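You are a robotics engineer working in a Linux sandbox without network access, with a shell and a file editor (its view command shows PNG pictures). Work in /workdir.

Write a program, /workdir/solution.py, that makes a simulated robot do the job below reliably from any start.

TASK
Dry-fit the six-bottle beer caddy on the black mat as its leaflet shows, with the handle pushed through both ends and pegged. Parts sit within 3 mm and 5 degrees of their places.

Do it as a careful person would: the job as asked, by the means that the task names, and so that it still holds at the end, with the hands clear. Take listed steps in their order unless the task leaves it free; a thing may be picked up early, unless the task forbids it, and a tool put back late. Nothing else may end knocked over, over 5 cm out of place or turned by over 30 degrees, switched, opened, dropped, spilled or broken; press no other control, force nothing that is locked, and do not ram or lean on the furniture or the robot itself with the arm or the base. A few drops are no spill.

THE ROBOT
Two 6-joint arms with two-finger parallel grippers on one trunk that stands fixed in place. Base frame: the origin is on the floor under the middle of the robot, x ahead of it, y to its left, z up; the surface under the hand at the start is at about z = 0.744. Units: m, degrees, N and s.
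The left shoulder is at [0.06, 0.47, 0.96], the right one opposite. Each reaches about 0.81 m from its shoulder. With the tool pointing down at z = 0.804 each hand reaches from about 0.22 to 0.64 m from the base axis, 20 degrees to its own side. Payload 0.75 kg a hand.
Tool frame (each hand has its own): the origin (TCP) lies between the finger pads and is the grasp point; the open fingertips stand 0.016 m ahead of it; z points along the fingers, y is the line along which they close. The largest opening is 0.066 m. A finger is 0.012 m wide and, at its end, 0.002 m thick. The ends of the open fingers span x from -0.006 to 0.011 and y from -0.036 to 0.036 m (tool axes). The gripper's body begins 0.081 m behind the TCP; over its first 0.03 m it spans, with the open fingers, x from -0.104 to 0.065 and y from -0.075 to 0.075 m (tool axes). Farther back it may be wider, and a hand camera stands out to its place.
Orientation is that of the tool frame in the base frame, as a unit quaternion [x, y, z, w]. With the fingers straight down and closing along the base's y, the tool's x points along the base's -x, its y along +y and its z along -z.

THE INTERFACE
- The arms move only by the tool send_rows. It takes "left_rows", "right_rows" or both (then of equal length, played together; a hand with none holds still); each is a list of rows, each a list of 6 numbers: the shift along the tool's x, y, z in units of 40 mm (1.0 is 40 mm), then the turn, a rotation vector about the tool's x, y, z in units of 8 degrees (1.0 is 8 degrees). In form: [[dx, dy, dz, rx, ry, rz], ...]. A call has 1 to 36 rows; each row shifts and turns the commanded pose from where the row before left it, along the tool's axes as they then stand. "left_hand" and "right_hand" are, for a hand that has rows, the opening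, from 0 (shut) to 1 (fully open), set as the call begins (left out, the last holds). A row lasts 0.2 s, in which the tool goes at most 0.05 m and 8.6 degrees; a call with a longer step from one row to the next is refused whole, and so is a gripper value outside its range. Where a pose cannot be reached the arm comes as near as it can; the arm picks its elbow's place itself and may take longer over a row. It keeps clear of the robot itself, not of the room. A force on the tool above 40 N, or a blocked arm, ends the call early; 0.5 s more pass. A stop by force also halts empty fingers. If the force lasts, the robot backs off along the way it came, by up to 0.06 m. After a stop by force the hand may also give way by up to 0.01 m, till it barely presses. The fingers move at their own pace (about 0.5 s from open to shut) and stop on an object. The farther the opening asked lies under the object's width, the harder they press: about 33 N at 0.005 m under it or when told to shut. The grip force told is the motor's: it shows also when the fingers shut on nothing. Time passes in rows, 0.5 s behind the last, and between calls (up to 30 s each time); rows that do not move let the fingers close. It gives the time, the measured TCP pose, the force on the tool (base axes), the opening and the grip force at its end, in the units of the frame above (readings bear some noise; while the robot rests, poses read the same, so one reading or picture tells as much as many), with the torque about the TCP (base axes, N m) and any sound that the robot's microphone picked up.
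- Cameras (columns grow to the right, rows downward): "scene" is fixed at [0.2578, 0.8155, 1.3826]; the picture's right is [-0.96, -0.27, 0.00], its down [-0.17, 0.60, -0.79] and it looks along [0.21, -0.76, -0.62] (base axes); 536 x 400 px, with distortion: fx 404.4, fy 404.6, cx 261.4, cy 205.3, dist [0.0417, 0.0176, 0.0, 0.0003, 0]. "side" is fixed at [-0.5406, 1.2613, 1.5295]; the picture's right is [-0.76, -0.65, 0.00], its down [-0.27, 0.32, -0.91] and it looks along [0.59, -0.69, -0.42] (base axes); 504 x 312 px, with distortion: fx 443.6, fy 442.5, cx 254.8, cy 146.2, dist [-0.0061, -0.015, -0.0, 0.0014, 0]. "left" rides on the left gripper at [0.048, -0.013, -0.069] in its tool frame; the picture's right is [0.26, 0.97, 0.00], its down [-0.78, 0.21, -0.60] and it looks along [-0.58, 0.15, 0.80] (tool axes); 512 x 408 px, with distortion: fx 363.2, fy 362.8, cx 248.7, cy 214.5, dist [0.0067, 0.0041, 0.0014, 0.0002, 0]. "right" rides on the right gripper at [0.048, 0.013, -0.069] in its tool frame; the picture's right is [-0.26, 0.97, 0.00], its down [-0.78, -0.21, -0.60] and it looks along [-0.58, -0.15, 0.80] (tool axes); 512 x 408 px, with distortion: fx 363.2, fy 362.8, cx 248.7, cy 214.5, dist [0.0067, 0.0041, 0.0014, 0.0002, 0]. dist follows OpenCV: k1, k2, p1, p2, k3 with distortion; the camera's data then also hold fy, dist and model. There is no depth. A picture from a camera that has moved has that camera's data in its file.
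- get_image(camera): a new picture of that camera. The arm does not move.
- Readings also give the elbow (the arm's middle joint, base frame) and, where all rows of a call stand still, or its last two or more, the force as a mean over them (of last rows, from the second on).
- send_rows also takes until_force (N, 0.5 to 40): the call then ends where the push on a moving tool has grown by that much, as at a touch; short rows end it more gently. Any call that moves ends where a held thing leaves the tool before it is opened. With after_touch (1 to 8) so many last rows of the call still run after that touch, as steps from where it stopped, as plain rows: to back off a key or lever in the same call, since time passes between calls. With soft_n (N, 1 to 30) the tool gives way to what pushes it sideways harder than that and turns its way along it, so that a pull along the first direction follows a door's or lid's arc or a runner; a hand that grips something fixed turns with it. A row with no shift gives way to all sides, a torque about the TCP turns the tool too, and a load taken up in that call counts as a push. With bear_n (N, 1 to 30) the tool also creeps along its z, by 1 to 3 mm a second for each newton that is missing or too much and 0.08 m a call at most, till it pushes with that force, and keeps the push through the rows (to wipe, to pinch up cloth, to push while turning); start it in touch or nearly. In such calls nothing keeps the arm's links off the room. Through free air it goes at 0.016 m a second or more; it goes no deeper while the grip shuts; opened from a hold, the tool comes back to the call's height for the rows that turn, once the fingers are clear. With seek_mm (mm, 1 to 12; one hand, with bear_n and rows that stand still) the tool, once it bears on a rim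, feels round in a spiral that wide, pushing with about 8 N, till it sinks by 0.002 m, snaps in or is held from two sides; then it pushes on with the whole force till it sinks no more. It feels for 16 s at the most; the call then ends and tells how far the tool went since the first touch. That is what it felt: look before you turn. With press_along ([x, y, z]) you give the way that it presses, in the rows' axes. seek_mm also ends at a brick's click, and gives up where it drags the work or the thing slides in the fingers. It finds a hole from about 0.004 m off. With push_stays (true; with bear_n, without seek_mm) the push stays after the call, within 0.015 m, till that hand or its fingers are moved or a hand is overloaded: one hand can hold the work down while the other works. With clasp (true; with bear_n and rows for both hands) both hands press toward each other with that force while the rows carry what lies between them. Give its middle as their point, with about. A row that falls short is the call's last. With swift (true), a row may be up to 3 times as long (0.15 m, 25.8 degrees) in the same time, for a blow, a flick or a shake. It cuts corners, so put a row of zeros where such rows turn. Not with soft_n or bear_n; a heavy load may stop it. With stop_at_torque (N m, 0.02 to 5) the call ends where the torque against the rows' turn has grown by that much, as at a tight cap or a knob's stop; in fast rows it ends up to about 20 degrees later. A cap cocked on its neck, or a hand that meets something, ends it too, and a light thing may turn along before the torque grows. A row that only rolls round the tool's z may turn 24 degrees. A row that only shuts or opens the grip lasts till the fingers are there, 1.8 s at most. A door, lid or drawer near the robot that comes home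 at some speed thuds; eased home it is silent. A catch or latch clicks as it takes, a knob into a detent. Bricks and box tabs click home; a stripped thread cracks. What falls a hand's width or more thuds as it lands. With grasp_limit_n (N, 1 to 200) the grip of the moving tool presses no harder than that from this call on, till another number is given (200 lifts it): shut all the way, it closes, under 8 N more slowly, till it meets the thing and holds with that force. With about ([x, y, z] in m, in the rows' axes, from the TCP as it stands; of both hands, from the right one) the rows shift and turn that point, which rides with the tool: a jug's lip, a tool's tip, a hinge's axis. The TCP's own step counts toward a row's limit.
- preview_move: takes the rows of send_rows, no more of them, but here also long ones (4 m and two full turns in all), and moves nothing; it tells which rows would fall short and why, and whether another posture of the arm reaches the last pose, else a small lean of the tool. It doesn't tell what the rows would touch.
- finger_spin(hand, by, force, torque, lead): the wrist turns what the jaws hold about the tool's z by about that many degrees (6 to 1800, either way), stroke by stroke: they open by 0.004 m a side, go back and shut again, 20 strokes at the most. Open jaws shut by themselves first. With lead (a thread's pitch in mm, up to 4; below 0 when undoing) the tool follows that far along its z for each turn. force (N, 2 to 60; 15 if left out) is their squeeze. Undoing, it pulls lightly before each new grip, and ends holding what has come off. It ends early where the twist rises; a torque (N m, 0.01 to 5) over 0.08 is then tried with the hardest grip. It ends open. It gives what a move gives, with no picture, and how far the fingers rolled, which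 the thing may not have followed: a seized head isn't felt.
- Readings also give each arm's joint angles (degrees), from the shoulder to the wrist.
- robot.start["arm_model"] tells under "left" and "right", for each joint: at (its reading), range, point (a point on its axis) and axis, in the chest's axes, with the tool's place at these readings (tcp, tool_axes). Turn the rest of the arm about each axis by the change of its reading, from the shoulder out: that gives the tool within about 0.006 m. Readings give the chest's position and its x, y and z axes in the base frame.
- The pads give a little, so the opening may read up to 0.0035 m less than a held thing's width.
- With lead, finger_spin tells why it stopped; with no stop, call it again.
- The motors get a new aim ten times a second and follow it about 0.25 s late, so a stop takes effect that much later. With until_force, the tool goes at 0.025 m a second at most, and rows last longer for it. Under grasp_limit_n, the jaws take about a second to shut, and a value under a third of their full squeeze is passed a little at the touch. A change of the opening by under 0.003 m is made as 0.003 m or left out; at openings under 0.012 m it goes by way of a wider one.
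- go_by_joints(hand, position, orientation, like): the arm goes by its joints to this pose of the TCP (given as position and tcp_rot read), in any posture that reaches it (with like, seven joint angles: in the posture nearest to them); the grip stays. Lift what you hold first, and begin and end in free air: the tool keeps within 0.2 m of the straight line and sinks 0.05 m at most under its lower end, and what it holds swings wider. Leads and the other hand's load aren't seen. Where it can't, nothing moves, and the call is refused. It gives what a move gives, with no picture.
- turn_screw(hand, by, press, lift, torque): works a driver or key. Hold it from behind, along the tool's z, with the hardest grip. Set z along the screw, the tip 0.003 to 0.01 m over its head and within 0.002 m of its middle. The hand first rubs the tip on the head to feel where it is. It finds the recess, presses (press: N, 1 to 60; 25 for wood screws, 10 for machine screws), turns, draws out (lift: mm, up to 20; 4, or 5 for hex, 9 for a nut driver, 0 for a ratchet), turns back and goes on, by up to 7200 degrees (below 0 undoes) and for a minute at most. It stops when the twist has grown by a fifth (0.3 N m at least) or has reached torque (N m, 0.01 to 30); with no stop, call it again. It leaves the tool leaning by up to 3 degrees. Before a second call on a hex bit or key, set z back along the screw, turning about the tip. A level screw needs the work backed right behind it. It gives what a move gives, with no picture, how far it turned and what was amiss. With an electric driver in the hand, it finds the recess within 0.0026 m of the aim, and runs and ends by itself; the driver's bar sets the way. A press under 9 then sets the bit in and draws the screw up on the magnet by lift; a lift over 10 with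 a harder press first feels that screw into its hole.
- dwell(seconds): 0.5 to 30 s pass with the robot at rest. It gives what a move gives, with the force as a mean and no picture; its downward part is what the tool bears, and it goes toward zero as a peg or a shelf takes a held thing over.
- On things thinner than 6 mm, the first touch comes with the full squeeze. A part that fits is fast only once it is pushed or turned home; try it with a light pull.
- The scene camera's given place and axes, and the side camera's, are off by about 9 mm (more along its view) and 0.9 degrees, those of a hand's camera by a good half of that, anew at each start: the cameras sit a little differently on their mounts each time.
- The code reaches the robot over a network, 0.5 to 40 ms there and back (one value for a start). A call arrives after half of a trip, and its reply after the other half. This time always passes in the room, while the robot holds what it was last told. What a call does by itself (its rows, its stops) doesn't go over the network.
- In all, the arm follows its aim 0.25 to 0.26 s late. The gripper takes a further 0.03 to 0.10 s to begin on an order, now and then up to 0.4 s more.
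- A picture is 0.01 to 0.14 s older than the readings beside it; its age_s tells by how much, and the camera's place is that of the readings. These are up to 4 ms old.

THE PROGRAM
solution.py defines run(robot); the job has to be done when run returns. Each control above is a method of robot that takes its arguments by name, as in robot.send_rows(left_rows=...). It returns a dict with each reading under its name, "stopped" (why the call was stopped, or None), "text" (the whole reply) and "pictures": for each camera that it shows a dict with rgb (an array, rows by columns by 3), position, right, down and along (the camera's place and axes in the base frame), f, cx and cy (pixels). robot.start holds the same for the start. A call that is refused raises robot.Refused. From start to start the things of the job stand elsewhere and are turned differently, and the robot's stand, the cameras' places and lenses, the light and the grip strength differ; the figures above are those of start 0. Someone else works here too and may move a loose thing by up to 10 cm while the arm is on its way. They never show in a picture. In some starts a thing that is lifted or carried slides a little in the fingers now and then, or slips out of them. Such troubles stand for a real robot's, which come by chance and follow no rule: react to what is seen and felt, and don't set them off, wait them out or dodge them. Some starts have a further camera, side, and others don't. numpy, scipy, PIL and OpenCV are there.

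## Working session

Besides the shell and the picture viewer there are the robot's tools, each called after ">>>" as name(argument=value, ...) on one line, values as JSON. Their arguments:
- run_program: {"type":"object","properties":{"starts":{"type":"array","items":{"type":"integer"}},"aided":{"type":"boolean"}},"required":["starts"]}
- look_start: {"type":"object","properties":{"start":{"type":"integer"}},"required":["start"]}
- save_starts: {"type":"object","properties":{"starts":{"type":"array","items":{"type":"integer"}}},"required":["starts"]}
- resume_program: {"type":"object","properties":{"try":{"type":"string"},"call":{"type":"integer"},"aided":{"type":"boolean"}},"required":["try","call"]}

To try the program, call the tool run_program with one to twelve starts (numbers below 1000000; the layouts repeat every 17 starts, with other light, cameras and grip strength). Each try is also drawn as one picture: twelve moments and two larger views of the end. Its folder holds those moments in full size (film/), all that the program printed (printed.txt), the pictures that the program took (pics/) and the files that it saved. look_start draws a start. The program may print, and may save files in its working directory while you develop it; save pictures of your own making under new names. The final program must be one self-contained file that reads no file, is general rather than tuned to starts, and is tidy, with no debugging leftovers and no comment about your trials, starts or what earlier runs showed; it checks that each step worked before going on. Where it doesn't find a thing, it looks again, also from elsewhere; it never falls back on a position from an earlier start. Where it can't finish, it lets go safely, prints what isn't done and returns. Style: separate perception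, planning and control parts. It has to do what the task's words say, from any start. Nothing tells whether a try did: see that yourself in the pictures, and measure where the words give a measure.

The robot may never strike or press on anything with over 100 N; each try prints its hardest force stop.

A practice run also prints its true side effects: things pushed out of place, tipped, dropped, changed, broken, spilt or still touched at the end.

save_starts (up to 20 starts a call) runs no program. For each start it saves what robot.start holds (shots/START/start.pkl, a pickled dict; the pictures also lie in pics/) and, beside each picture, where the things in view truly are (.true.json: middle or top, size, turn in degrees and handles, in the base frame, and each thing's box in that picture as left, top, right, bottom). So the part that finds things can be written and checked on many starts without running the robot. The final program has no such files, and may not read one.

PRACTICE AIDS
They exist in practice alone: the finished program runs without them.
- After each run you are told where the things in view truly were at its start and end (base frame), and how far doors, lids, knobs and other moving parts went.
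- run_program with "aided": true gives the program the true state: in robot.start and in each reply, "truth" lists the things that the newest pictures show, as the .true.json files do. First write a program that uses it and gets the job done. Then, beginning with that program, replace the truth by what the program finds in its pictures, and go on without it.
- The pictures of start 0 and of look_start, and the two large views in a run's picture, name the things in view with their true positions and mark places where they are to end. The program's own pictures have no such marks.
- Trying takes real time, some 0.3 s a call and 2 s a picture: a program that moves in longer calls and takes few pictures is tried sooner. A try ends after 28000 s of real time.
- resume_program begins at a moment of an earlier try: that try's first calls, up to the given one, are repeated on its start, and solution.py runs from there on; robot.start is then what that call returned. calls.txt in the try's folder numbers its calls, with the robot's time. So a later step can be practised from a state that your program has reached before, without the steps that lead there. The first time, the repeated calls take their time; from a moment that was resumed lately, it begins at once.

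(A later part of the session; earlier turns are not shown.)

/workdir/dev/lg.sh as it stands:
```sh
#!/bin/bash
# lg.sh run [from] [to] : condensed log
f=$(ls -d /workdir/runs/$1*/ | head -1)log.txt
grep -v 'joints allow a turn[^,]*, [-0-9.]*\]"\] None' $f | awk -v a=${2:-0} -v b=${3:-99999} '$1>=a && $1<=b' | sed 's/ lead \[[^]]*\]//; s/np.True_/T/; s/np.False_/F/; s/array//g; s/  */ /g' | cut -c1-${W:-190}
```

View /workdir/runs/047_start171/film.png

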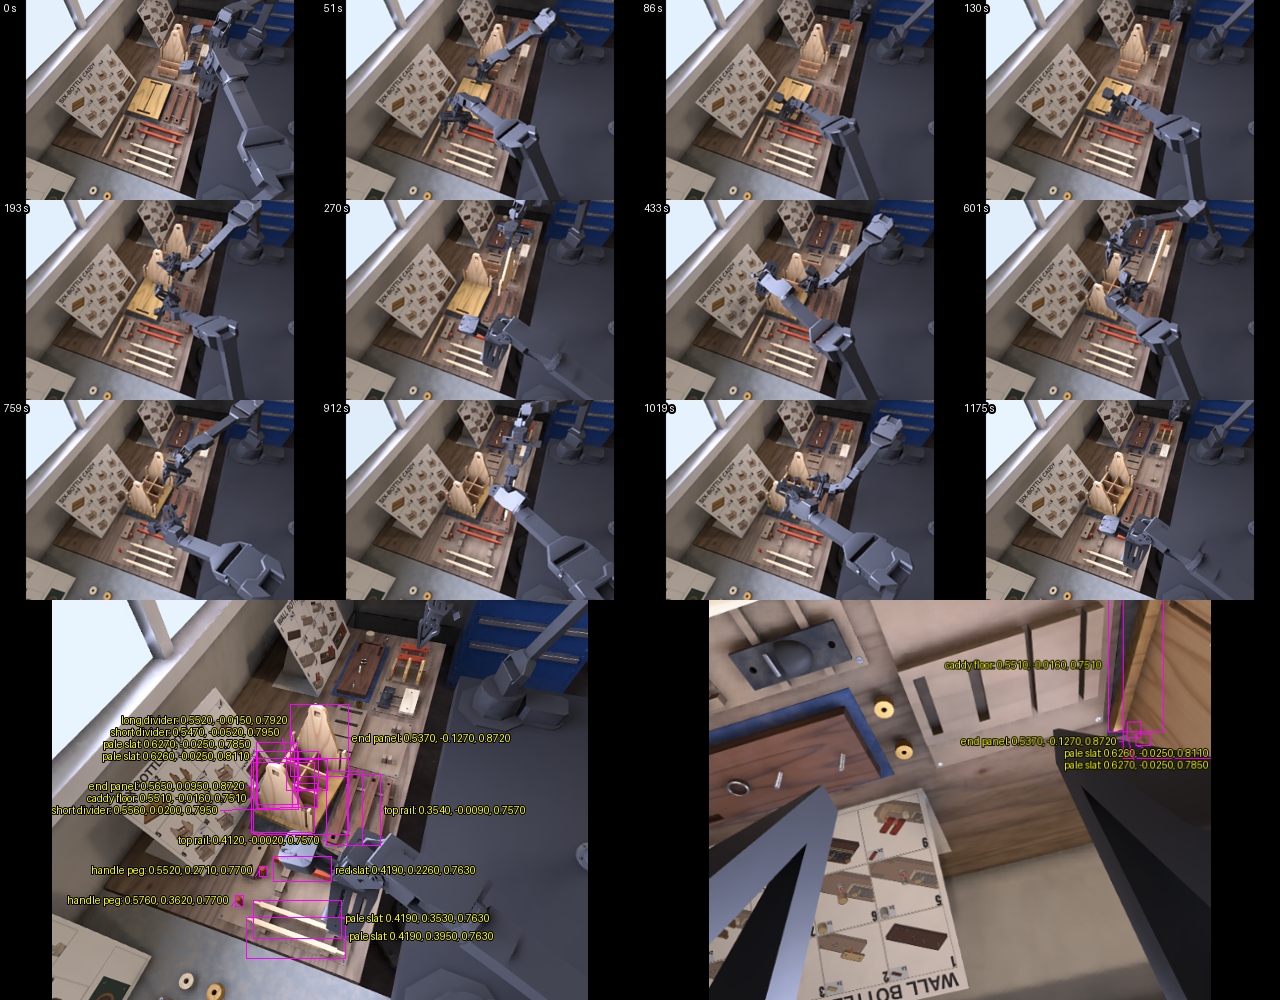

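```bash
cd /workdir && W=220 dev/lg.sh 047_start171 364 420
```

```text
 364 379 grip -> left F [ 4. -3. 2.] w 33.8
 365 382 glide -> left err [-0.9 -0.6 -1.9] 0.5 F [ 5. -4. -7.] w 33.8
 365 382 plan -> [('right', 14.7)]
 365 382 fit pale_slat0 fitting 6.9 right c[120. 0. 12.] tilt 58 head 86 q[16. 59. 48. 63. 65. 85.] cost 14.7
 367 385 travel -> 6 corners q[16. 55. 47. 61. 67. 90.] right err [-0.6 0.3 3.4] 0.4 F [-4. -3. 3.] w 4.9
 367 385 line_up 
 367 385 best -> left promise 1.36
 369 388 travel -> 5 corners q[ 14. 49. 78. 105. 61. 17.] left err [-1.2 0.6 -0.5] 0.2 F [-12. 2. 6.] w 65.9
 370 389 look -> left floor0 348/0.71 end_panel1 945/0.55 pale_slat0 633/0.68 | inhand [-1. 0.1 0.7 0.1 1.3 -0.1]
 371 390 glide -> right err [-0.3 0.5 2.3] 0.2 F [ 3. -1. 4.] w 4.9
 372 391 look -> left floor0 348/0.72 end_panel1 939/0.51 pale_slat0 591/0.69 | inhand [-1.1 0.2 0.8 0.2 1.5 -0.3]
 372 391 settle [ 0.6 1.4 -2.1 0.1 0.2 -0.1]
 373 392 settle -> [0. 0.7 0.6 0.1 0.1 0. ]
 374 393 look -> left floor0 361/0.74 end_panel1 908/0.56 pale_slat0 604/0.68 | inhand [-1.2 0.1 0.8 0.2 1.5 -0.3]
 374 393 settle [ 0.2 0. -0.2 0.2 0.1 0.1]
 374 393 settle -> [ 0.2 0. -0.2 0.2 0.1 0.1]
 374 393 line_up -> doubt 0.76
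 374 393 stroke 
 375 396 glide -> right err [-1. 3.2 4. ] 0.6 F [4. 0. 6.] w 4.9
 376 397 look -> left floor0 355/0.72 end_panel1 787/0.57 pale_slat0 470/0.64 | inhand [-1.2 0.2 0.9 0.3 0.6 -0.1]
 376 397 remainder -> 10.4 of 7.5 astray 3.4 off [-1.7 -2.3 7.3 0.3 1.6 0.3]
 376 397 stroke -> False
 377 398 glide -> right err [-1. -1.1 -7.2] 0.6 F [22. 7. -7.] w 4.9
 378 398 glide -> right err [ 0.3 -0.7 -6. ] 0.9 F [ 4. 2. -8.] w 4.9
 378 398 line_up 
 378 399 best -> left promise 0.97
 379 400 look -> left floor0 367/0.70 end_panel1 975/0.56 pale_slat0 616/0.70 | inhand [-1.1 0.2 1. 0.2 0.4 -0. ]
 380 401 glide -> right err [-1.3 -0.4 -5.9] 0.5 F [27. 7. -6.] w 4.9
 381 402 look -> left floor0 367/0.73 end_panel1 986/0.57 pale_slat0 554/0.65 | inhand [-1. 0.2 1.1 0.2 0.4 -0. ]
 381 402 settle [-0.9 1. 7.1 0.3 0.3 0.1]
 384 403 settle -> [ 0.2 -0.5 -0.4 -0.1 -0.2 0.2]
 385 404 look -> left floor0 368/0.71 end_panel1 977/0.59 pale_slat0 609/0.69 | inhand [-1. 0.2 1.2 0.2 0.4 -0. ]
 385 404 settle [ 0.2 -0.2 -0.1 -0. -0.2 0.2]
 385 404 settle -> [ 0.2 -0.2 -0.1 -0. -0.2 0.2]
 385 404 line_up -> doubt 0.71
 385 404 stroke 
 386 407 glide -> right err [-0.7 3.2 7.4] 0.5 F [ 1. -0. 5.] w 4.9
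 387 408 look -> left floor0 357/0.72 end_panel1 790/0.54 pale_slat0 474/0.66 | inhand [-0.9 0.3 1.3 0.1 0.1 0.1]
 387 408 remainder -> 10.2 of 7.5 astray 3.7 off [-1.9 -2. 8.8 0.2 0.7 0.6]
 387 408 stroke -> False
 388 410 glide -> right err [-0.4 -0.6 -2.8] 0.3 F [19. 6. -7.] w 4.9
 389 410 glide -> right err [ 0.8 -0.3 -0.1] 0.3 F [ 5. 2. -7.] w 4.9
 389 410 line_up 
 389 411 best -> left promise 0.94
 390 412 look -> left floor0 357/0.72 end_panel1 936/0.53 pale_slat0 615/0.67 | inhand [-0.9 0.3 1.3 0.1 -0.1 -0. ]
 391 413 glide -> right err [0.8 0.6 2. ] 0.4 F [5. 1. 3.] w 4.9
 392 414 look -> left floor0 358/0.72 end_panel1 930/0.52 pale_slat0 621/0.64 | inhand [-1. 0.3 1.5 0.1 -0.1 -0. ]
 392 414 settle [ 0.5 -1.5 -3.4 -0.4 -0.2 0. ]
 393 414 settle -> [ 0.1 -0.8 -0.6 -0.2 -0.1 0. ]
 394 415 look -> left floor0 358/0.70 end_panel1 899/0.56 pale_slat0 617/0.67 | inhand [-0.8 0.3 1.4 0. -0.1 -0.1]
 394 415 settle [ 0.2 -0.3 0.8 -0.1 -0. -0. ]
 394 415 settle -> [ 0.2 -0.3 0.8 -0.1 -0. -0. ]
 394 415 line_up -> doubt 0.67
 394 415 stroke 
 395 419 glide -> right err [-1.2 3.8 4. ] 0.7 F [10. 2. 4.] w 4.9
 396 420 look -> left floor0 358/0.74 end_panel1 779/0.55 pale_slat0 475/0.66 | inhand [-0.9 0.3 1.5 0.2 -1. 0.1]
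 396 420 remainder -> 10.2 of 7.5 astray 4.1 off [-2.7 -2.4 7.5 0.3 1.4 0.3]
 396 420 stroke -> False
 397 421 glide -> right err [-0.6 -1.2 -2.7] 0.5 F [13. 4. -7.] w 4.9
 398 422 glide -> right err [ 1. -0.6 3.6] 0.5 F [28. 7. -6.] w 4.9
 398 422 line_up 
 398 422 best -> left promise 0.94
 399 423 look -> left floor0 358/0.74 end_panel1 942/0.53 pale_slat0 613/0.66 | inhand [-0.8 0.3 1.6 0.2 -1. 0. ]
 400 424 glide -> right err [-0.6 -0.6 0.2] 0.3 F [ 1. -1. 2.] w 4.9
 401 425 look -> left floor0 358/0.74 end_panel1 898/0.53 pale_slat0 586/0.67 | inhand [-0.8 0.3 1.5 0.2 -1.1 0. ]
 401 425 settle [-0.5 -0.1 0.1 -0.2 0.1 0.2]
 401 425 settle -> [-0.5 -0.1 0.1 -0.2 0.1 0.2]
 401 425 line_up -> doubt 0.76
 401 425 stroke 
 402 428 glide -> right err [0.5 2.1 4. ] 0.8 F [8. 1. 4.] w 4.9
 403 430 look -> left floor0 358/0.72 end_panel1 822/0.55 pale_slat0 429/0.70 | inhand [-0.9 0.4 1.5 0.3 -0.1 0.3]
 403 430 remainder -> 4.1 of 7.5 astray 1.1 off [ 0.9 -0. 3.6 0.6 -0.3 0.4]
 403 430 stroke -> True
 404 432 grip -> right F [-9. -3. 1.] w 9.9
 405 433 grip -> right F [-1. -1. 0.] w 6.8
 406 434 TEXT ['stopped in row 8 (right hand): the force on the tool passed its limit at 40 N (the readings are from after the stop); the commanded pose is now the measured one'] stopped in row 8 (right hand): the force 
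 407 434 send TROUBLE the right arm was stopped: stopped in row 8 (right hand): the force on the tool passed its limit at 40 N (the readings are from after the stop); the commanded pose is now the measured one
 407 434 glide TROUBLE the right arm was stopped: stopped in row 8 (right hand): the force on the tool passed its limit at 40 N (the readings are from after the stop); the commanded pose is now the measured one
 407 434 fit TROUBLE the right arm was stopped: stopped in row 8 (right hand): the force on the tool passed its limit at 40 N (the readings are from after the stop); the commanded pose is now the measured one
 407 434 recover 
 407 434 inspect pale_slat0 trust [0. 0.]
 407 435 best -> right promise 1.00
 409 438 travel -> 5 corners q[ 55. 39. 67. -61. 38. -148.] right err [ 1.9 -1. -0.1] 0.3 F [2. 2. 4.] w 66.1
 410 440 regain -> ('pale_slat0', False)
 410 440 look -> right floor0 469/0.01! end_panel0 346/0.44 end_panel1 418/0.40 long_divider0 707/0.73 short_divider0 598/0.66 short_divider1 379/0.76 pale_slat0 1133/0.03!
 410 440 inspect -> trust [-1. -1.]
 410 440 adopt -> ('pale_slat0', False, ([-0.7, 1.8, 71.7, 0.6, -1.2, 0.4]))
 410 440 recover 
 410 440 seek pale_slat0
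 410 440 inspect pale_slat0 trust [0. 0.]
 410 441 best -> left promise 1.21
 411 442 travel -> 3 corners q[ 24. 45. 52. -11. 77. 17.] left err [-2. 3.7 2.3] 0.6 F [-18. 8. -1.] w 65.9
 412 443 regain -> ('pale_slat0', False)
 412 444 look -> left pale_slat0 1263/0.02! peg0 61/0.53
 412 444 inspect -> trust [-1. -0.71]
 413 445 look -> scene floor0 118/0.34 end_panel0 168/-0.10! end_panel1 181/0.02! long_divider0 82/0.42 short_divider0 153/0.13! short_divider1 91/0.09! red_slat1 73/0.39 pale_slat1 218/0.34 pale_slat2 296/0.39 pale_slat
 414 445 look -> side floor0 226/0.06! end_panel0 206/0.16! end_panel1 365/0.18! short_divider0 106/0.31 short_divider1 61/0.22 red_slat0 233/0.41 red_slat1 311/0.51 pale_slat1 259/0.39 pale_slat2 266/0.37 pale_slat3 338
 414 448 best -> [ 754. -124. 794.] x[-0.68 0.66 0.33] z[0.48 0.04 0.88] score 44 wit 0 [(0, 0), (58, 188), (0, 0)]
 414 448 inspect pale_slat0 trust [0. 0.]
 414 448 best -> right promise 1.34
 415 450 travel -> 4 corners q[ 20. 40. 64. -4. 55. -54.] right err [-2.1 -6.4 -1.8] 1.4 F [-6. -1. 3.] w 66.1
 416 451 look -> right end_panel0 399/0.34 end_panel1 113/0.25
 416 451 inspect -> trust [0. 0.]
 416 453 best -> [ 765. -134. 789.] x[ 0.81 -0.48 0.33] z[0.07 0.65 0.76] score 139 wit 1 [(0, 0), (29, 161), (0, 0), (141, 491)]
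 416 453 inspect pale_slat0 trust [0. 0.]
 416 453 best -> right promise 1.76
 417 455 travel -> 2 corners q[14. 53. 47. 56. 64. 43.] right err [-0.8 0.9 4.3] 1.2 F [-20. -5. 0.] w 66.1
 418 456 look -> right floor0 245/0.14! end_panel0 825/0.59 short_divider0 396/0.47 short_divider1 170/-0.16!
 418 456 inspect -> trust [0. 0.]
 418 458 best -> [627. -18. 784.] x[ 0.11 0.99 -0.1 ] z[0.03 0.09 1. ] score 248 wit 1 [(0, 0), (0, 3), (-1, 12), (0, 0), (240, 520)]
 418 458 inspect pale_slat0 trust [0. 0.]
 418 459 best -> right promise 1.59
 419 460 travel -> 4 corners q[ 50. 32. 75. 6. 41. 107.] right err [-0.9 0.2 0.3] 0.9 F [ 0. -0. 6.] w 66.1
 420 461 regain -> ('end_panel1', True)
 420 461 regain -> ('end_panel0', True)
 420 462 look -> right floor0 1139/0.42 end_panel0 1050/0.54 end_panel1 486/0.43 long_divider0 819/0.54 short_divider0 616/0.64 short_divider1 394/0.59 top_rail0 532/0.29 top_rail1 538/0.42
 420 462 inspect -> trust [0. 0.]
 420 467 best -> [628. -23. 786.] x[-0.11 -0.99 -0.01] z[ 0.06 -0. -1. ] score 348 wit 2 [(0, 0), (0, 0), (-2, 13), (0, 0), (229, 530), (99, 236)]
 420 467 inspect pale_slat0 trust [0. 0.]
 420 468 best -> right promise 1.32
```

```bash
cd /workdir && cat src/m_work.py
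```

```text
# ---------------------------------------------------------------- control: taking, handing over and fitting a part

class Handling:
    """Brings one part into one place."""

    SLIDE = spread((0.7, 0.2, 0.7), (0.4, 1.2, 0.4))  # how a part may shift between the pads when it is pushed

    def __init__(self, crew, part):
        self.crew, self.world, self.part, self.planner = crew, crew.world, part, Planner(crew.world, part)

    @property
    def pads(self):
        return self.part.parent.pose @ frame(place=PAD)

    @property
    def held(self):
        return isinstance(self.part.parent, Hand)

    def look(self, hand):
        return self.crew.look(hand.name, self.part)

    def way_off(self, hand, grip, width):
        """A straight way of the fingers off the part, as tool poses in its axes, and how wide they can open on it."""
        pose, others = self.part.pose, [Space.arm_of(self.world.other(hand), margin=0)]
        lines, _ = self.planner.exits(self.planner.space(hand, width, others), (pose @ grip)[None], grip[None], Planner.GRACE)
        tools = np.array([pose @ grip, *lines[0]])
        widths = width + np.array([0, 6, 12, 20]) * MM
        room = np.array([(self.planner.space(hand, each, others).clearance(hand.linkage.joints(tools), 8 * MM).min(),
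                          hand.linkage.hand(each + SPARE).at(tools).clearance(self.part.boxes, 3 * MM).min()) for each in widths])
        return inv(pose) @ lines[0], widths[np.all(room >= room[0] - 0.5 * MM, 1)][-1] + SPARE

    def approach(self, hold):
        """Brings the open hand before the part and looks. Gives the way in, or None if the part is not where that led."""
        part, hand = self.part, hold.hand
        line, opening = self.way_off(hand, hold.grip, hold.width)
        aim = part.pose @ hold.grip
        q = hand.linkage.joints(part.pose @ line[-1])
        wide = self.crew.space(hand, FULL_OPEN, []).clearance(q) > 15 * MM
        self.crew.go(hand, q, FULL_OPEN if wide else opening, np.array([aim, part.pose @ line[1]]))
        part.trust = np.minimum(part.trust, 0.5)
        self.look(hand)
        if part.trust[0] < 0.5 or part.sureness < 0:
            raise Trouble(f"the {part.kind.name} is not where it was")
        space = self.planner.space(hand, hold.width)
        free = space.reach(part.pose @ np.array([hold.grip, *line]), MM)[1] > -2 * Planner.GRACE
        return (line, opening) if free and norm(gap(aim, part.pose @ hold.grip) / spread(20, 15)) < 1 else None

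    def take(self, hold):
        """Shuts a hand on the part, wherever that rests or is held. Tells whether the plan still held."""
        part, hand, drive = self.part, hold.hand, self.crew.drives[hold.hand]
        way = self.approach(hold)
        if way is None:
            return False
        line, opening = way
        tools = part.pose @ line
        try:
            drive.glide(tools[-2::-1], 12 * MM, opening)
            at = part.pose @ hold.grip @ frame(place=PAD)
            if Question(self.world, part, (hand, at, spread(1.0, 1.5))).doubt() > 1:
                self.look(hand)
            drive.glide([part.pose @ hold.grip], 5 * MM)
            drive.settle(part.pose @ hold.grip, at, spread((1.5, 1.5, 1), 1.5), 3)
            drive.clasp(hold.fitting.squeeze if hold.fitting else FULL_SQUEEZE)
            if not max(hold.width - 4.5 * MM, EMPTY) < hand.opening < hold.width + 2.5 * MM:
                raise Trouble(f"the fingers missed the {part.kind.name}")
        except Trouble:
            part.trust[:] = 0
            drive.grip(opening)
            drive.glide(tools[1:], 12 * MM)
            raise
        if part.parent is self.world.bench:
            part.rest = part.value
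        part.attach(hand)
        part.disturb(spread((0.5, 4, 0.5), (3, 0.7, 3)), self.pads)
        misses = gap(np.eye(4), inv(self.pads) @ hand.pose @ inv(hold.grip) @ inv(part.pose) @ self.pads)
        part.constrain(hand, self.pads, misses, spread((np.inf, 0.4, np.inf), (1, np.inf, 1)))
        return True

    def pick(self, hold):
        if self.take(hold) and not self.planner.begun:
            poses = hold.way[-2::-1] @ inv(hold.way[-1]) @ self.part.pose
            if self.part.boxes.clearance(CADDY.at(self.world.floor.pose), 0) < 0:
                self.withdraw(poses)
            else:
                self.move(poses, 10 * MM)
            self.part.disturb(self.SLIDE, self.pads)

    def carry(self, pose, further=()):
        hand = self.part.parent
        self.crew.go(hand, hand.linkage.joints(pose @ inv(self.part.value)), further=[each @ inv(self.part.value) for each in further])

    def leave(self, hand, width):
        """Opens the fingers and draws them off the part."""
        drive, (line, opening) = self.crew.drives[hand], self.way_off(hand, inv(self.part.pose) @ hand.pose, width)
        drive.grip(opening)
        if hand.opening < opening - 2 * MM:  # the fingers are wedged in a gap
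            drive.grip(hand.opening - 3.2 * MM)
        drive.glide(self.part.pose @ line[:3], 12 * MM)

    def hand_over(self, giver, taker):
        self.carry(taker.pose, [taker.pose])
        if self.take(taker):
            self.leave(giver.hand, giver.width)
            self.part.disturb(self.SLIDE, self.pads)

    def release(self):
        """Leaves the part loose where it is; it may tip a little."""
        hand = self.part.parent
        self.part.attach(self.world.bench)
        self.leave(hand, hand.opening + 2 * MM)
        self.part.trust[:] = 0
        self.part.disturb(spread((1.5, 1, 2), (1, 3.5, 1.5)))

    def lay_down(self, pose):
        self.carry(moved(pose, 0.06 * EZ))
        self.move([moved(pose, -2 * MM * EZ)], 5 * MM, free=False)
        self.release()

    def put_down(self):
        if self.part.kind is HANDLE and threaded(self.world):
            return self.release()
        hand = self.part.parent
        cost, pose = self.planner.resting_place(Hold(hand, inv(self.part.value), hand.opening + 2 * MM))
        if not np.isfinite(cost):
            raise NoWay(f"there is no room to put the {self.part.kind.name} down")
        return self.lay_down(pose)

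    def move(self, poses, pace, free=True):
        self.crew.drives[self.part.parent].glide(np.array(poses) @ inv(self.part.value), pace, free=free)
        self.swivel()

    def thrust(self, poses, ahead):
        """Goes through poses, but never aims far ahead of the part, so that a jam builds up little force."""
        for pose in poses:
            before = np.inf
            while (distance := norm(gap(self.part.pose, pose)[:3])) > ahead:
                if before - distance < 4 * MM:
                    return
                self.move([blend(self.part.pose, pose, ahead / distance)], 6 * MM, free=False)
                before = distance
            self.move([pose], 6 * MM, free=False)

    def withdraw(self, poses):
        """Draws the part back through poses. If it sticks, it is left where it is, to be taken anew."""
        self.thrust(poses, Fitting.ahead)
        self.jostle()
        if norm(gap(self.part.pose, poses[-1])[:3]) > 12 * MM:
            self.abandon()
            raise Trouble(f"the {self.part.kind.name} has stuck")

    def abandon(self):
        self.crew.drives[self.part.parent].relax()
        self.release()

    def swivel(self):
        """A part that is held lightly while it is in a joint turns between the pads as the joint leads it."""
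        if self.planner.begun:
            fitting = self.planner.fittings[0]
            support, point = fitting.mates[0]
            joint = fitting.seat() @ frame(place=point)
            self.part.disturb(spread((1, 0.2, 0.3), (0.3, 1.5, 1.5)), frame(self.part.pose[:3, :3], self.pads[:3, 3]))
            misses = np.r_[local(self.part.pose, joint[:3, 3]) + 0.4 * MM * EZ, np.zeros(3)]
            self.part.constrain(support, joint, misses, spread((np.inf, 0.6, 0.6), np.inf))

    def question(self, fitting, stage):
        support, point = fitting.mates[stage.mate]
        at, ignored = fitting.seat(stage.mate) @ frame(place=point), np.full(3, np.inf)
        return Question(self.world, self.part, (support, at, np.r_[stage.tolerance[:3], ignored]),
                        (self.world.floor, at, np.r_[ignored, stage.tolerance[3:]]))

    def watch(self, fitting, stage, used):
        """Brings the idle hand's camera to where it will see the start of a stage best, out of the part's way."""
        hand, grip = self.part.parent, inv(self.part.value)
        room = self.crew.sweep(hand, np.array([hand.pose, *fitting.outline() @ grip]))
        with supposing(self.world, hand, hand.linkage.joints(fitting.seat(stage.mate) @ stage.path[0] @ grip)):
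            q = self.crew.post(self.world.other(hand), self.question(fitting, stage), room, used)
        self.crew.stand(self.world.other(hand), q)

    def sight(self, fitting, stage):
        """Looks, if need be from several sides, until the part and the caddy are both plainly seen."""
        part, watcher, used = self.part, self.world.other(self.part.parent), []
        part.trust[:] = 0
        for _ in range(4):
            self.watch(fitting, stage, used)
            sighting = self.look(watcher)
            if min(sighting.evidence[part].support[0], sighting.total(self.world.family(self.world.floor)).support[0]) > 0.3:
                for eye in (watcher, part.parent):
                    if part.sureness < 1:
                        self.look(eye)
                if part.sureness >= 1:
                    return
            used.append(sighting.camera.pose[:3, 3])
            part.disturb(self.SLIDE * 3, self.pads)
        raise Trouble(f"the {part.kind.name} or the caddy is not seen where it should be")

    def line_up(self, fitting, stage):
        """Brings the part to the start of a stage, as exactly as that needs."""
        hand, watcher = self.part.parent, self.world.other(self.part.parent)
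        self.sight(fitting, stage)
        if self.part.rolled:
            raise Trouble("the handle's bores face sideways")
        if not np.isfinite(self.planner.present_cost([fitting], np.eye(4)[None], 3 * Planner.GRACE)[0]):
            raise Trouble(f"the {self.part.kind.name} has shifted too far in the fingers")
        if norm(fitting.sockets()[0] - fitting.mates[0][1]) > fitting.leeway:
            raise Trouble(f"the {fitting.mates[0][0].kind.name} has shifted")
        self.move([fitting.seat(stage.mate) @ stage.path[0]], 8 * MM)
        for eye in (watcher, hand):
            if self.question(fitting, stage).doubt() > 1:
                self.look(eye)
        if self.part.sureness < 1 or self.question(fitting, stage).doubt() > 1.7:
            with suppress(NoWay):
                self.watch(fitting, stage, [self.world.cameras[watcher.name].pose[:3, 3]])
            self.look(watcher)
        for again in (True, True, False):
            at, before = self.question(fitting, stage).terms[0][1], hand.pose
            self.crew.drives[hand].settle(fitting.seat(stage.mate) @ stage.path[0] @ inv(self.part.value), at, stage.tolerance * 1.2)
            self.swivel()
            if not again or norm(apply(hand.pose @ inv(before), at[:3, 3]) - at[:3, 3]) < 1.5 * MM:
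                return
            self.look(watcher)

    def remainder(self, fitting, stage):
        """Looks how far the part has stayed short of the end of a stage, and how far it has gone astray."""
        self.part.disturb(self.SLIDE, self.pads)
        self.jostle()
        sighting = self.look(self.world.other(self.part.parent))
        if sighting.total(self.world.family(self.world.floor)).support[0] < 0.15:
            raise Trouble("the caddy has been pushed out of place")
        joints = np.array([point for _, point in fitting.mates])
        points = np.clip(local(stage.path[-1], joints), self.part.shape.low, self.part.shape.high)
        misses = apply(stage.path[-1], points) - local(fitting.seat(stage.mate), apply(self.part.pose, points))
        return np.max(misses @ stage.way), norm(np.cross(misses, stage.way)).max()

    def stroke(self, fitting, stage):
        """Moves the part along a stage's path, and presses on where the joint guides it. Tells whether it got there."""
        guided, drive = stage.tolerance is None, self.crew.drives[self.part.parent]
        poses = fitting.seat(stage.mate) @ np.array(stage.path[1:])
        if guided:
            self.thrust(poses, fitting.ahead)
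        else:
            self.move(poses, 2 * MM, free=False)
        short, astray = self.remainder(fitting, stage)
        for limit in np.array([14, 9, 5] * guided) * MM:
            if stage.slack < abs(short) < limit and astray < stage.play:
                push = fitting.seat(stage.mate)[:3, :3] @ stage.way * np.clip(short, -5 * MM, 5 * MM)
                drive.send([moved(drive.aim, push * share) for share in (0.5, 1, 1)])
                short, astray = self.remainder(fitting, stage)
        return short < max(stage.slack, 2 * MM) and astray < 1.5 * stage.play

    def jostle(self):
        """Allows for what a touch may have done to the caddy."""
        self.world.floor.disturb(spread((0.3, 0.3, 0), (0, 0, 0.15)))
        leans = {PANEL: 0.7, LONG: 0.3 if self.world.fitted(SHORT) else 2}
        for part in self.world.fitted():
            if part is not self.world.floor:
                part.disturb(spread((2.5 if part.kind in SLIDING else 0.1, 0.1, 0.1), (leans.get(part.kind, 0.3), 0.05, 0.05)))
                if part is not self.part:
                    part.confine()

    def tip_up(self, hand, seat, width):
        """Leads a leaning part upright between the loosened fingers, until it stays so."""
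        part, drive, beyond = self.part, self.crew.drives[hand], 0.0
        point = local(part.pose, apply(hand.pose, PAD)) * [1, 0, 1]
        for _ in range(6):
            lean = local(seat, apply(part.pose, point))[1]
            if abs(lean) < 3 * MM:
                return
            beyond -= np.sign(lean) * 2 * MM
            drive.grip(width + 7 * MM)
            drive.glide([moved(hand.pose, apply(seat, point + beyond * EY) - apply(hand.pose, PAD))], 3 * MM)
            drive.grip(width + 22 * MM)
            part.reset(seat, spread(0.5, (7, 0.3, 0.4)))
            self.look(self.world.other(hand))

    def drag(self, hand, target):
        """Takes the floor by one end and brings that end to where it is in the target pose."""
        floor, drive = self.part, self.crew.drives[hand]
        holds = self.planner.holds(hand, self.planner.options(hand, floor.pose[None]))
        if not holds:
            return
        hold = min(holds.values(), key=lambda each: each.cost)
        end = apply(hold.grip, PAD)
        if norm((apply(floor.pose, end) - apply(target, end))[:2]) < 1.5 * MM:
            return
        if not self.take(hold):
            return
        along = np.sign(end[0]) * (apply(target, end) - apply(floor.pose, end * [-1.05, 1, 1]))
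        turn = about(apply(floor.pose, end), rz(np.arctan2(along[1], along[0]) - heading(floor.pose)))
        height, tool = floor.pose[2, 3], moved(turn @ hand.pose, (apply(target, end) - apply(floor.pose, end)) * [1, 1, 0])
        drive.glide([moved(hand.pose, 5 * MM * EZ), moved(tool, 5 * MM * EZ)], 2 * MM, free=False)
        for _ in range(3):
            miss = (tool[:3, 3] - hand.pose[:3, 3]) * [1, 1, 0]
            if norm(miss) > 0.8 * MM:
                drive.send([moved(drive.aim, miss * share) for share in (0.5, 1, 1)])
        drive.glide([tool], 2 * MM, free=False)
        floor.attach(self.world.bench)
        floor.reset(frame(rz(heading(floor.pose)), (*floor.pose[:2, 3], height)), spread((2, 2, 0.3), (0.1, 0.1, 1)))
        self.leave(hand, hold.width)
        self.crew.ask(hand, Question(self.world, floor, (self.world.mat, floor.pose, spread(1, 0.3))))

    def attempt(self, fitting, numbers, wiggle):
        """Lines the part up for some stages and goes through them, or else back to their start."""
        self.line_up(fitting, fitting.stages(wiggle)[numbers[0]])
        stages = [fitting.stages(wiggle)[number] for number in numbers]
        for done, stage in enumerate(stages):
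            if not self.stroke(fitting, stage):
                starts = [fitting.seat(each.mate) @ each.path[0] for each in stages[done::-1]]
                self.withdraw([*starts[:-1], moved(starts[-1], -4 * MM * fitting.seat()[:3, :3] @ stage.way)])
                return False
        return True

    def insert(self, fitting):
        stages = fitting.stages(0)
        starts = [number for number, stage in enumerate(stages) if stage.tolerance is not None]
        for numbers in map(range, starts, starts[1:] + [len(stages)]):
            if not any(self.attempt(fitting, numbers, wiggle) for wiggle in (2, 2.5, 3, 3.5)):
                raise Trouble(f"the {self.part.kind.name} does not go in")

    def back_out(self, fitting):
        for _ in range(3):
            with suppress(Trouble):
                return self.withdraw(fitting.way_to(self.part.pose)[0][-2::-1]) if self.held else None
        if self.held:
            self.abandon()

    def leave_seated(self, hold):
        part, fitting = self.part, hold.fitting
        part.attach(self.world.floor)
        part.place, part.trust[:] = fitting.place, 0
        if part.kind is LONG:
            self.tip_up(hold.hand, fitting.seat(), hold.width)
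        self.leave(hold.hand, hold.width)
        self.jostle()
        seat = fitting.seat() @ shift(x=local(fitting.seat(), part.pose[:3, 3])[0] * (part.kind in SLIDING))
        for pose in (seat, part.pose):  # it has slid home, or it has stuck
            part.reset(pose, spread((1.5 if part.kind in SLIDING else 0.5, 0.5, 0.5), (1.5, 0.3, 0.4)))
            if not self.look(self.world.other(hold.hand)).evidence[part].against:
                return
            part.trust[:] = 0
        part.reset(seat, spread((1, 1, 2), 1.5))

    def fit(self, hold):
        part, fitting = self.part, hold.fitting
        part.relabel(inv(hold.twin))
        outline = fitting.outline()
        if fitting.begun:
            self.move(outline[:1], 6 * MM, free=False)
        else:
            self.carry(outline[0], outline[1::2])
        try:
            self.insert(fitting)
        except Trouble:
            if not fitting.begun:
                self.back_out(fitting)
            elif part.rolled and self.held:
                self.abandon()
            raise
        if fitting.halfway:
            self.release()
            self.look(self.world.other(hold.hand))
        else:
            self.leave_seated(hold)

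    def run(self, fittings, place):
        for _ in range(14):
            if self.part.rolled:
                self.part.relabel(ROLL)
                self.part.bored *= -1
            holds = self.planner.plan(fittings(self.world, place))
            if self.part.parent is not holds[0].hand:
                self.pick(holds[0])
            elif len(holds) > 1:
                self.hand_over(*holds)
            elif holds[0].fitting:
                self.fit(holds[0])
            else:
                self.lay_down(holds[0].pose)
            if self.part.place is not None:
                return
        raise NoWay(f"no good grip was found on the {self.part.kind.name}")
```

```bash
cd /workdir && cat src/n_job.py src/k_drive.py
```

```text
# ---------------------------------------------------------------- control: the whole job

def first_look(robot):
    """Finds the bench; if the first pictures do not show it, from higher up."""
    start = robot.start
    for _ in range(4):
        support, world, sightings = first_sight(start)
        if support > 0.42:
            return world, sightings
        rows = [[0, 0, -0.4, 0, 0, 0.5]] * 2 + [[0] * 6]
        start = robot.send_rows(left_rows=rows, right_rows=rows)
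        start["pictures"] = {name: robot.get_image(camera=name)["pictures"][name] for name in robot.start["pictures"]}
    raise Trouble("the kit was not found")


class Job:
    """Follows the leaflet, and mends what goes wrong on the way."""

    TRIES = 14
    ASKEW = 3.7 * DEG  # the turn of the floor on the mat that brings the far slots within reach

    def __init__(self, robot):
        self.world, self.sightings = first_look(robot)
        self.crew = Crew(robot, self.world)

    def persist(self, step, *arguments):
        upset = False
        for _ in range(self.TRIES):
            try:
                if upset:
                    self.recover()
                return step(*arguments)
            except Exception as trouble:  # whatever has gone wrong, the hands must not be left holding something
                print("Trouble:", trouble)
                upset = not isinstance(trouble, NoWay)
        raise Trouble("too many tries have failed")

    def recover(self):
        """Opens the fingers that hold nothing, and looks at the caddy and at what is held."""
        for hand, drive in self.crew.drives.items():
            if drive.shut and not self.world.held(hand):
                drive.grip(hand.opening + SPARE)
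        self.world.floor.disturb(spread((1, 1, 0), (0, 0, 0.5)))
        for hand in self.world.hands.values():
            part = self.world.held(hand)
            if part:
                part.disturb(Handling.SLIDE * 3, hand.pose @ frame(place=PAD))
                self.crew.look(hand.name, part)

    def take_stock(self, parts):
        sightings, self.sightings = self.sightings, []
        Search(self.crew, sightings).run(parts)

    def survey(self):
        for sighting in self.sightings:
            if sighting.name in HANDS:
                sighting.review()
        self.take_stock(self.world.parts())

    def set_floor(self):
        world = self.world
        side = 1 if world.bench.pose[1, 3] > 0.04 else -1
        for _ in range(4):
            self.take_stock([world.floor])
            if world.floor.lost:
                raise Trouble("the floor was not found")
            target = world.mat.pose @ shift(x=-MM) @ frame(rz(side * self.ASKEW)) @ ON_MAT
            if world.floor.pose[:3, 0] @ target[:3, 0] < 0:
                world.floor.relabel(FLOOR.twins[1])
            ends = np.outer([1, -1], [0.125, 0, 0])
            misses = norm((apply(world.floor.pose, ends) - apply(target, ends))[:, :2])
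            if misses.max() < 1.8 * MM:
                return
            for hand, miss in zip(("right", "left"), misses):
                if miss > 1.5 * MM:
                    Handling(self.crew, world.floor).drag(world.hands[hand], target)

    def adopt(self, part, place):
        """Counts a part as fitted if it sits in a place, and otherwise as loose. The joints hold it along and across."""
        step, twin = misfit(self.world, part, place)
        along, pitch = {HANDLE: (3.5, 2.5), PEG: (20, 10)}.get(part.kind, (5, 2.5))
        sits = not part.lost and np.all(np.abs(step) < spread((along, 3.5, 2.8), (10, pitch, 10)))
        if part.place is not None and not sits:
            part.trust[:] = 0
        part.attach(self.world.floor if sits else self.world.bench)
        part.place = place if sits else None
        if sits:
            part.relabel(twin)
        return sits

    def choose(self, kind, failed):
        """The part to take next: first one that is in the way, and rather not one that has others on it or has failed."""
        def cost(part):
            others = Boxes.join([TABLE, *[each.boxes for each in self.world.loose() if each is not part and not each.lost]])
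            buried = part.shape.boxes.at(moved(part.pose, 25 * MM * EZ)).clearance(others, 0) < 0
            in_the_way = part.boxes.clearance(CADDY.at(self.world.floor.pose), 0) < 0
            return not in_the_way, failed.count(part) + 1.5 * buried

        parts = [part for part in self.world.loose(kind) if not part.lost]
        if not parts:
            raise Trouble(f"no {kind.name} was found")
        return min(parts, key=cost)

    def fill(self, kind, fittings, place, failed):
        world = self.world
        if kind is PEG:
            self.fill(HANDLE, handle_fittings, *HANDLE.places, [])
        part = next((part for part in world.parts(kind) if isinstance(part.parent, Hand) or part.place is place), None)
        if part is None:
            self.take_stock([part for part in world.loose() if not (part.lost and part.sought and part.kind is not kind)])
            if any(self.adopt(part, place) for part in world.loose(kind)):
                return
            part = self.choose(kind, failed)
        if part.place is None:
            for hand in world.hands.values():
                if world.held(hand) not in (None, part):
                    self.crew.rest(hand)
            handling = Handling(self.crew, part)
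            try:
                handling.run(fittings, place)
            except NoWay:
                failed.append(part)
                part.trust[:] = 0
                if failed.count(part) % 3 == 0 and isinstance(part.parent, Hand):
                    handling.put_down()
                raise
        Search(self.crew).check(part)
        if not self.adopt(part, place):
            raise Trouble(f"the {kind.name} does not sit in its place")

    def inspect(self, handle):
        """Looks at the caddy from both ends, and tells how far the handle lies from the middle."""
        Handling(self.crew, handle).jostle()
        for hand in self.world.idle():
            ends = handle.pose @ frame(place=np.outer([1, -1], MORTISE * MM * EX))
            end = min(ends, key=lambda each: norm(each[:3, 3] - hand.linkage.shoulder))
            self.crew.ask(hand, Question(self.world, handle, (self.world.floor, end, spread((0.3, 1, 1), np.inf))))
        return abs(misfit(self.world, handle, *HANDLE.places)[0][0])

    def centre(self):
        """The pegs leave the handle some play; it is set in the middle of that."""
        handle = self.world.parts(HANDLE)[0]
        for again in (True, True, False):
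            if handle.place is None:
                Handling(self.crew, handle).run(handle_fittings, *HANDLE.places)
            if self.inspect(handle) < 1.3 * MM or not again:
                return
            handle.attach(self.world.bench)
            handle.place = None

    def let_go(self):
        for hand in self.world.hands.values():
            if self.world.held(hand):
                Handling(self.crew, self.world.held(hand)).put_down()
        for hand in self.world.hands.values():
            self.crew.rest(hand)

    def steps(self):
        return [(self.survey,), (self.set_floor,),
                *[(self.fill, kind, fittings, kind.places[k], []) for kind, fittings, numbers in STEPS for k in numbers],
                (self.centre,)]

    def report(self):
        faults = [f"one {part.kind.name} is not fitted" for part in self.world.parts() if part.place is None]
        for part in self.world.fitted():
            distance, angle = norm(misfit(self.world, part, part.place, part.shape.middle)[0].reshape(2, 3))
            if distance > 3 * MM or angle > 5 * DEG + np.pi / len(part.kind.twins) * (part.kind is PEG):
                faults.append(f"one {part.kind.name} sits {distance / MM:.1f} mm and {angle / DEG:.1f} degrees off")
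        print("Not done: " + "; ".join(faults) if faults else "The caddy is assembled.")

    def run(self):
        try:
            for step in self.steps():
                self.persist(*step)
        except Trouble as trouble:
            print("Giving up:", trouble)
        with suppress(Trouble):
            self.persist(self.let_go)
        self.report()


def run(robot):
    try:
        job = Job(robot)
    except Trouble as trouble:
        print("Nothing is done:", trouble)
    else:
        job.run()


# ---------------------------------------------------------------- control: moving the soft arms

class Lead:
    """How far each joint's command has to run ahead of the joint, learnt as the arm moves.

    Its terms: friction against the joint's way, sag under the arm's weight and under the load, a bias, and a local rest."""

    LOCAL = np.array([0.05, 0.15, 0.15, 0.12, 0.12, 0.1]) * DEG
    NOISE = np.array([0.06, 0.12, 0.15, 0.08, 0.15, 0.08]) * DEG

    def __init__(self, linkage):
        self.linkage = linkage
        self.value = np.array([[0.15, 0, 0, 0], [0.81, -0.1, -0.25, -0.27], [0.4, -0.05, -0.3, -0.09],
                               [0.13, -0.69, -1.5, 0], [0.12, -0.25, -1, -0.1], [0.1, 0, -1.5, 0]]) * DEG
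        doubt = np.array([[0.07, 0, 0, 0.08], [0.2, 0.04, 0.15, 0.2], [0.15, 0.06, 0.2, 0.2],
                          [0.07, 0.3, 1, 0.15], [0.07, 0.25, 0.7, 0.15], [0.07, 0, 1, 0.15]]) * DEG
        self.value = np.c_[self.value, np.zeros(6)]
        self.cov = np.array([np.diag(np.square(row)) for row in np.c_[doubt, self.LOCAL]])
        self.way, self.q = np.zeros(6), np.zeros(6)
        self.load = (0.0, np.zeros(3))  # its weight, and its centre in the tool's axes

    def kept(self, q):
        return np.exp(-norm(q - self.q) / 0.7)

    def terms(self, q, way):
        centre = apply(self.linkage.tool(q), self.load[1])
        load = -self.load[0] * np.r_[EZ, np.cross(centre, EZ)] @ self.linkage.screws(q)
        return np.c_[way, self.linkage.loads(q), load, np.ones(6), np.full(6, self.kept(q))]

    def at(self, q, way):
        return np.sum(self.terms(q, way) * self.value, 1)

    def learn(self, q, way, lead, joints):
        kept, self.q = self.kept(q), q
        self.value[:, -1] *= kept
        self.cov[:, -1] *= kept
        self.cov[:, :, -1] *= kept
        self.cov[:, -1, -1] += (1 - kept ** 2) * self.LOCAL ** 2
        for j, terms in zip(np.flatnonzero(joints), self.terms(q, way)[joints]):
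            gain = self.cov[j] @ terms / (terms @ self.cov[j] @ terms + self.NOISE[j] ** 2)
            self.value[j] += gain * np.clip(lead[j] - terms @ self.value[j], -0.7 * DEG, 0.7 * DEG)
            self.cov[j] -= np.outer(gain, terms @ self.cov[j])

    def insist(self, lags):
        """Joints that have stuck get more lead."""
        self.value[:, -1] += np.clip(0.7 * lags, -0.3 * DEG, 0.3 * DEG)


class Drive:
    """Moves one arm so that its tool truly gets to where it is sent."""

    def __init__(self, robot, world, hand):
        self.robot, self.world, self.hand, self.linkage = robot, world, hand, hand.linkage
        self.lead = Lead(hand.linkage)
        self.aim = self.linkage.tool(hand.parent.read)
        self.shut = False
        self.drift = np.inf  # how many calls ago the commanded pose was set outright

    def sync(self):
        """Sets the commanded pose outright, since rows only tell changes to it."""
        read = self.hand.parent.read
        if np.isinf(self.drift):
            self.lead.way = np.zeros(6)
            self.aim = self.linkage.tool(read + self.lead.at(read, self.lead.way))
        with suppress(self.robot.Refused):
            reply = self.robot.go_by_joints(hand=self.hand.name, position=self.aim[:3, 3].tolist(),
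                                            orientation=Rotation.from_matrix(self.aim[:3, :3]).as_quat().tolist(),
                                            like=np.insert(read / DEG, 2, 0).tolist())
            self.world.follow(reply)
            self.drift = np.inf if reply["stopped"] else 0

    def send(self, aims, opening=None, **options):
        """Plays rows through commanded poses."""
        rows = []
        for aim in aims:
            step = gap(self.aim, aim)
            count = int(max(norm(step[:3]) / 0.049, norm(step[3:]) / (8.5 * DEG))) + 1
            for k in range(count):
                pose = blend(self.aim, aim, 1 / (count - k))
                rows.append((gap(self.aim, pose) / spread(40, 8)).tolist())
                self.aim = pose
        if opening is not None:
            self.shut = opening == 0
            options[self.hand.name + "_hand"] = float(np.clip(opening / FULL_OPEN, 0, 1))
        for first in range(0, len(rows), 36):
            reply = self.robot.send_rows(**{self.hand.name + "_rows": rows[first:first + 36]}, **options)
            self.world.follow(reply)
            self.drift += 1
            stopped = reply["stopped"] or ("out of reach" in reply["text"] and "a row was out of reach")
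            if stopped:
                self.drift = np.inf
                self.sync()
            for hand in self.world.hands.values():
                part = self.world.held(hand)
                if part and hand.opening < EMPTY:
                    self.world.lose(part)
                    raise Trouble(f"the {part.kind.name} slipped out of the {hand.name} hand")
            if stopped:
                raise Trouble(f"the {self.hand.name} arm was stopped: {stopped}")

    def play(self, path, opening=None, free=True):
        """Leads the joints through true angles, one set for each row."""
        part = self.world.held(self.hand)
        self.lead.load = (part.kind.weight, apply(part.value, part.kind.centre)) if part and part.kind is not FLOOR else (0.0, np.zeros(3))
        begin = last = self.hand.parent.read
        command, way, aims = self.linkage.joints(self.aim), self.lead.way, []
        travelled = np.zeros(6)
        for q in path:
            read = self.hand.reading_for(q)
            moving = np.abs(read - last) > np.where(np.sign(read - last) == way, 0.02, 0.06) * DEG
            turned = moving & (np.sign(read - last) != way)
            travelled = np.where(turned, 0, travelled) + np.abs(read - last) * moving
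            way, last = np.where(moving, np.sign(read - last), way), np.where(moving, read, last)
            command = np.where(moving, read + self.lead.at(read, way), command)
            aims.append(self.linkage.tool(command))
        self.lead.way = way
        self.send(aims, opening)
        read = self.hand.parent.read
        if free and np.isfinite(self.drift):
            asked, stuck = travelled > 0.04 * DEG, np.abs(read - begin) < 0.04 * DEG
            self.lead.learn(read, way, command - read, asked & ~stuck)
            self.lead.insist(np.where(asked & stuck, last - read, 0))

    def travel(self, space, corners, opening=None):
        """Goes through free air along a route."""
        if np.isinf(self.drift) or (self.drift > (30 if space.load else 5) and space.clearance(self.hand.q) >= 0.6 * space.SAFE):
            self.sync()
        self.play(space.paced(corners), opening)
        self.expect(gap(self.hand.pose, self.linkage.tool(corners[-1])), 30 * MM)

    def expect(self, miss, limit):
        """A hand that is farther than the limit from where it was sent is no longer commanded as it is thought to be."""
        if norm(miss[:3]) > limit:
            self.drift = np.inf
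            raise Trouble(f"the {self.hand.name} hand is not where it was sent")

    def glide(self, poses, pace=8 * MM, opening=None, free=True):
        """Goes in straight lines through tool poses, by so much in each row."""
        line, last = [], self.hand.pose
        for pose in poses:
            step = gap(last, pose)
            count = int(max(norm(step[:3]), norm(step[3:]) * 0.2) / pace) + 1
            line += [blend(last, pose, (k + 1) / count) for k in range(count)]
            last = pose
        self.play(self.linkage.joints(np.array(line + line[-1:])), opening, free)

    def settle(self, pose, at, tolerance, tries=4):
        """Trims the tool to a pose, within a tolerance at the pose 'at'. Shoulder and elbow turn back only if they must."""
        for left in range(tries, -1, -1):
            miss = gap(np.eye(4), inv(at) @ pose @ inv(self.hand.pose) @ at) / tolerance
            self.expect(miss * tolerance, (14 if left else 9) * MM)
            if np.abs(miss).max() < 1 or not left:
                return
            rows = adjoint(inv(at)) @ self.linkage.screws(self.hand.q) / tolerance[:, None]
            choices = []
            for stiff in ((), (1,), (2,), (1, 2)):
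                ease = np.where(np.isin(np.arange(6), stiff), 1e-4, 0.7) * DEG
                step = np.linalg.solve(rows.T @ rows + np.diag(ease ** -2), rows.T @ miss)
                back = (step * self.lead.way < -0.01 * DEG)[1:3]
                choices.append((np.abs(rows @ step - miss).max() + 0.6 * back.sum(), step))
            self.play([self.linkage.joints(self.hand.pose) + min(choices, key=lambda choice: choice[0])[1]] * 2)

    def relax(self):
        """Takes the command back to where the arm is, so that it presses on nothing."""
        read, self.lead.way = self.hand.parent.read, np.zeros(6)
        self.send([self.linkage.tool(read + self.lead.at(read, self.lead.way))] * 2)

    def grip(self, opening):
        self.send([self.aim], opening)

    def clasp(self, squeeze):
        self.send([self.aim], 0, grasp_limit_n=squeeze)
        if squeeze < FULL_SQUEEZE:  # the fingers shut more slowly
            self.send([self.aim] * 5)
```

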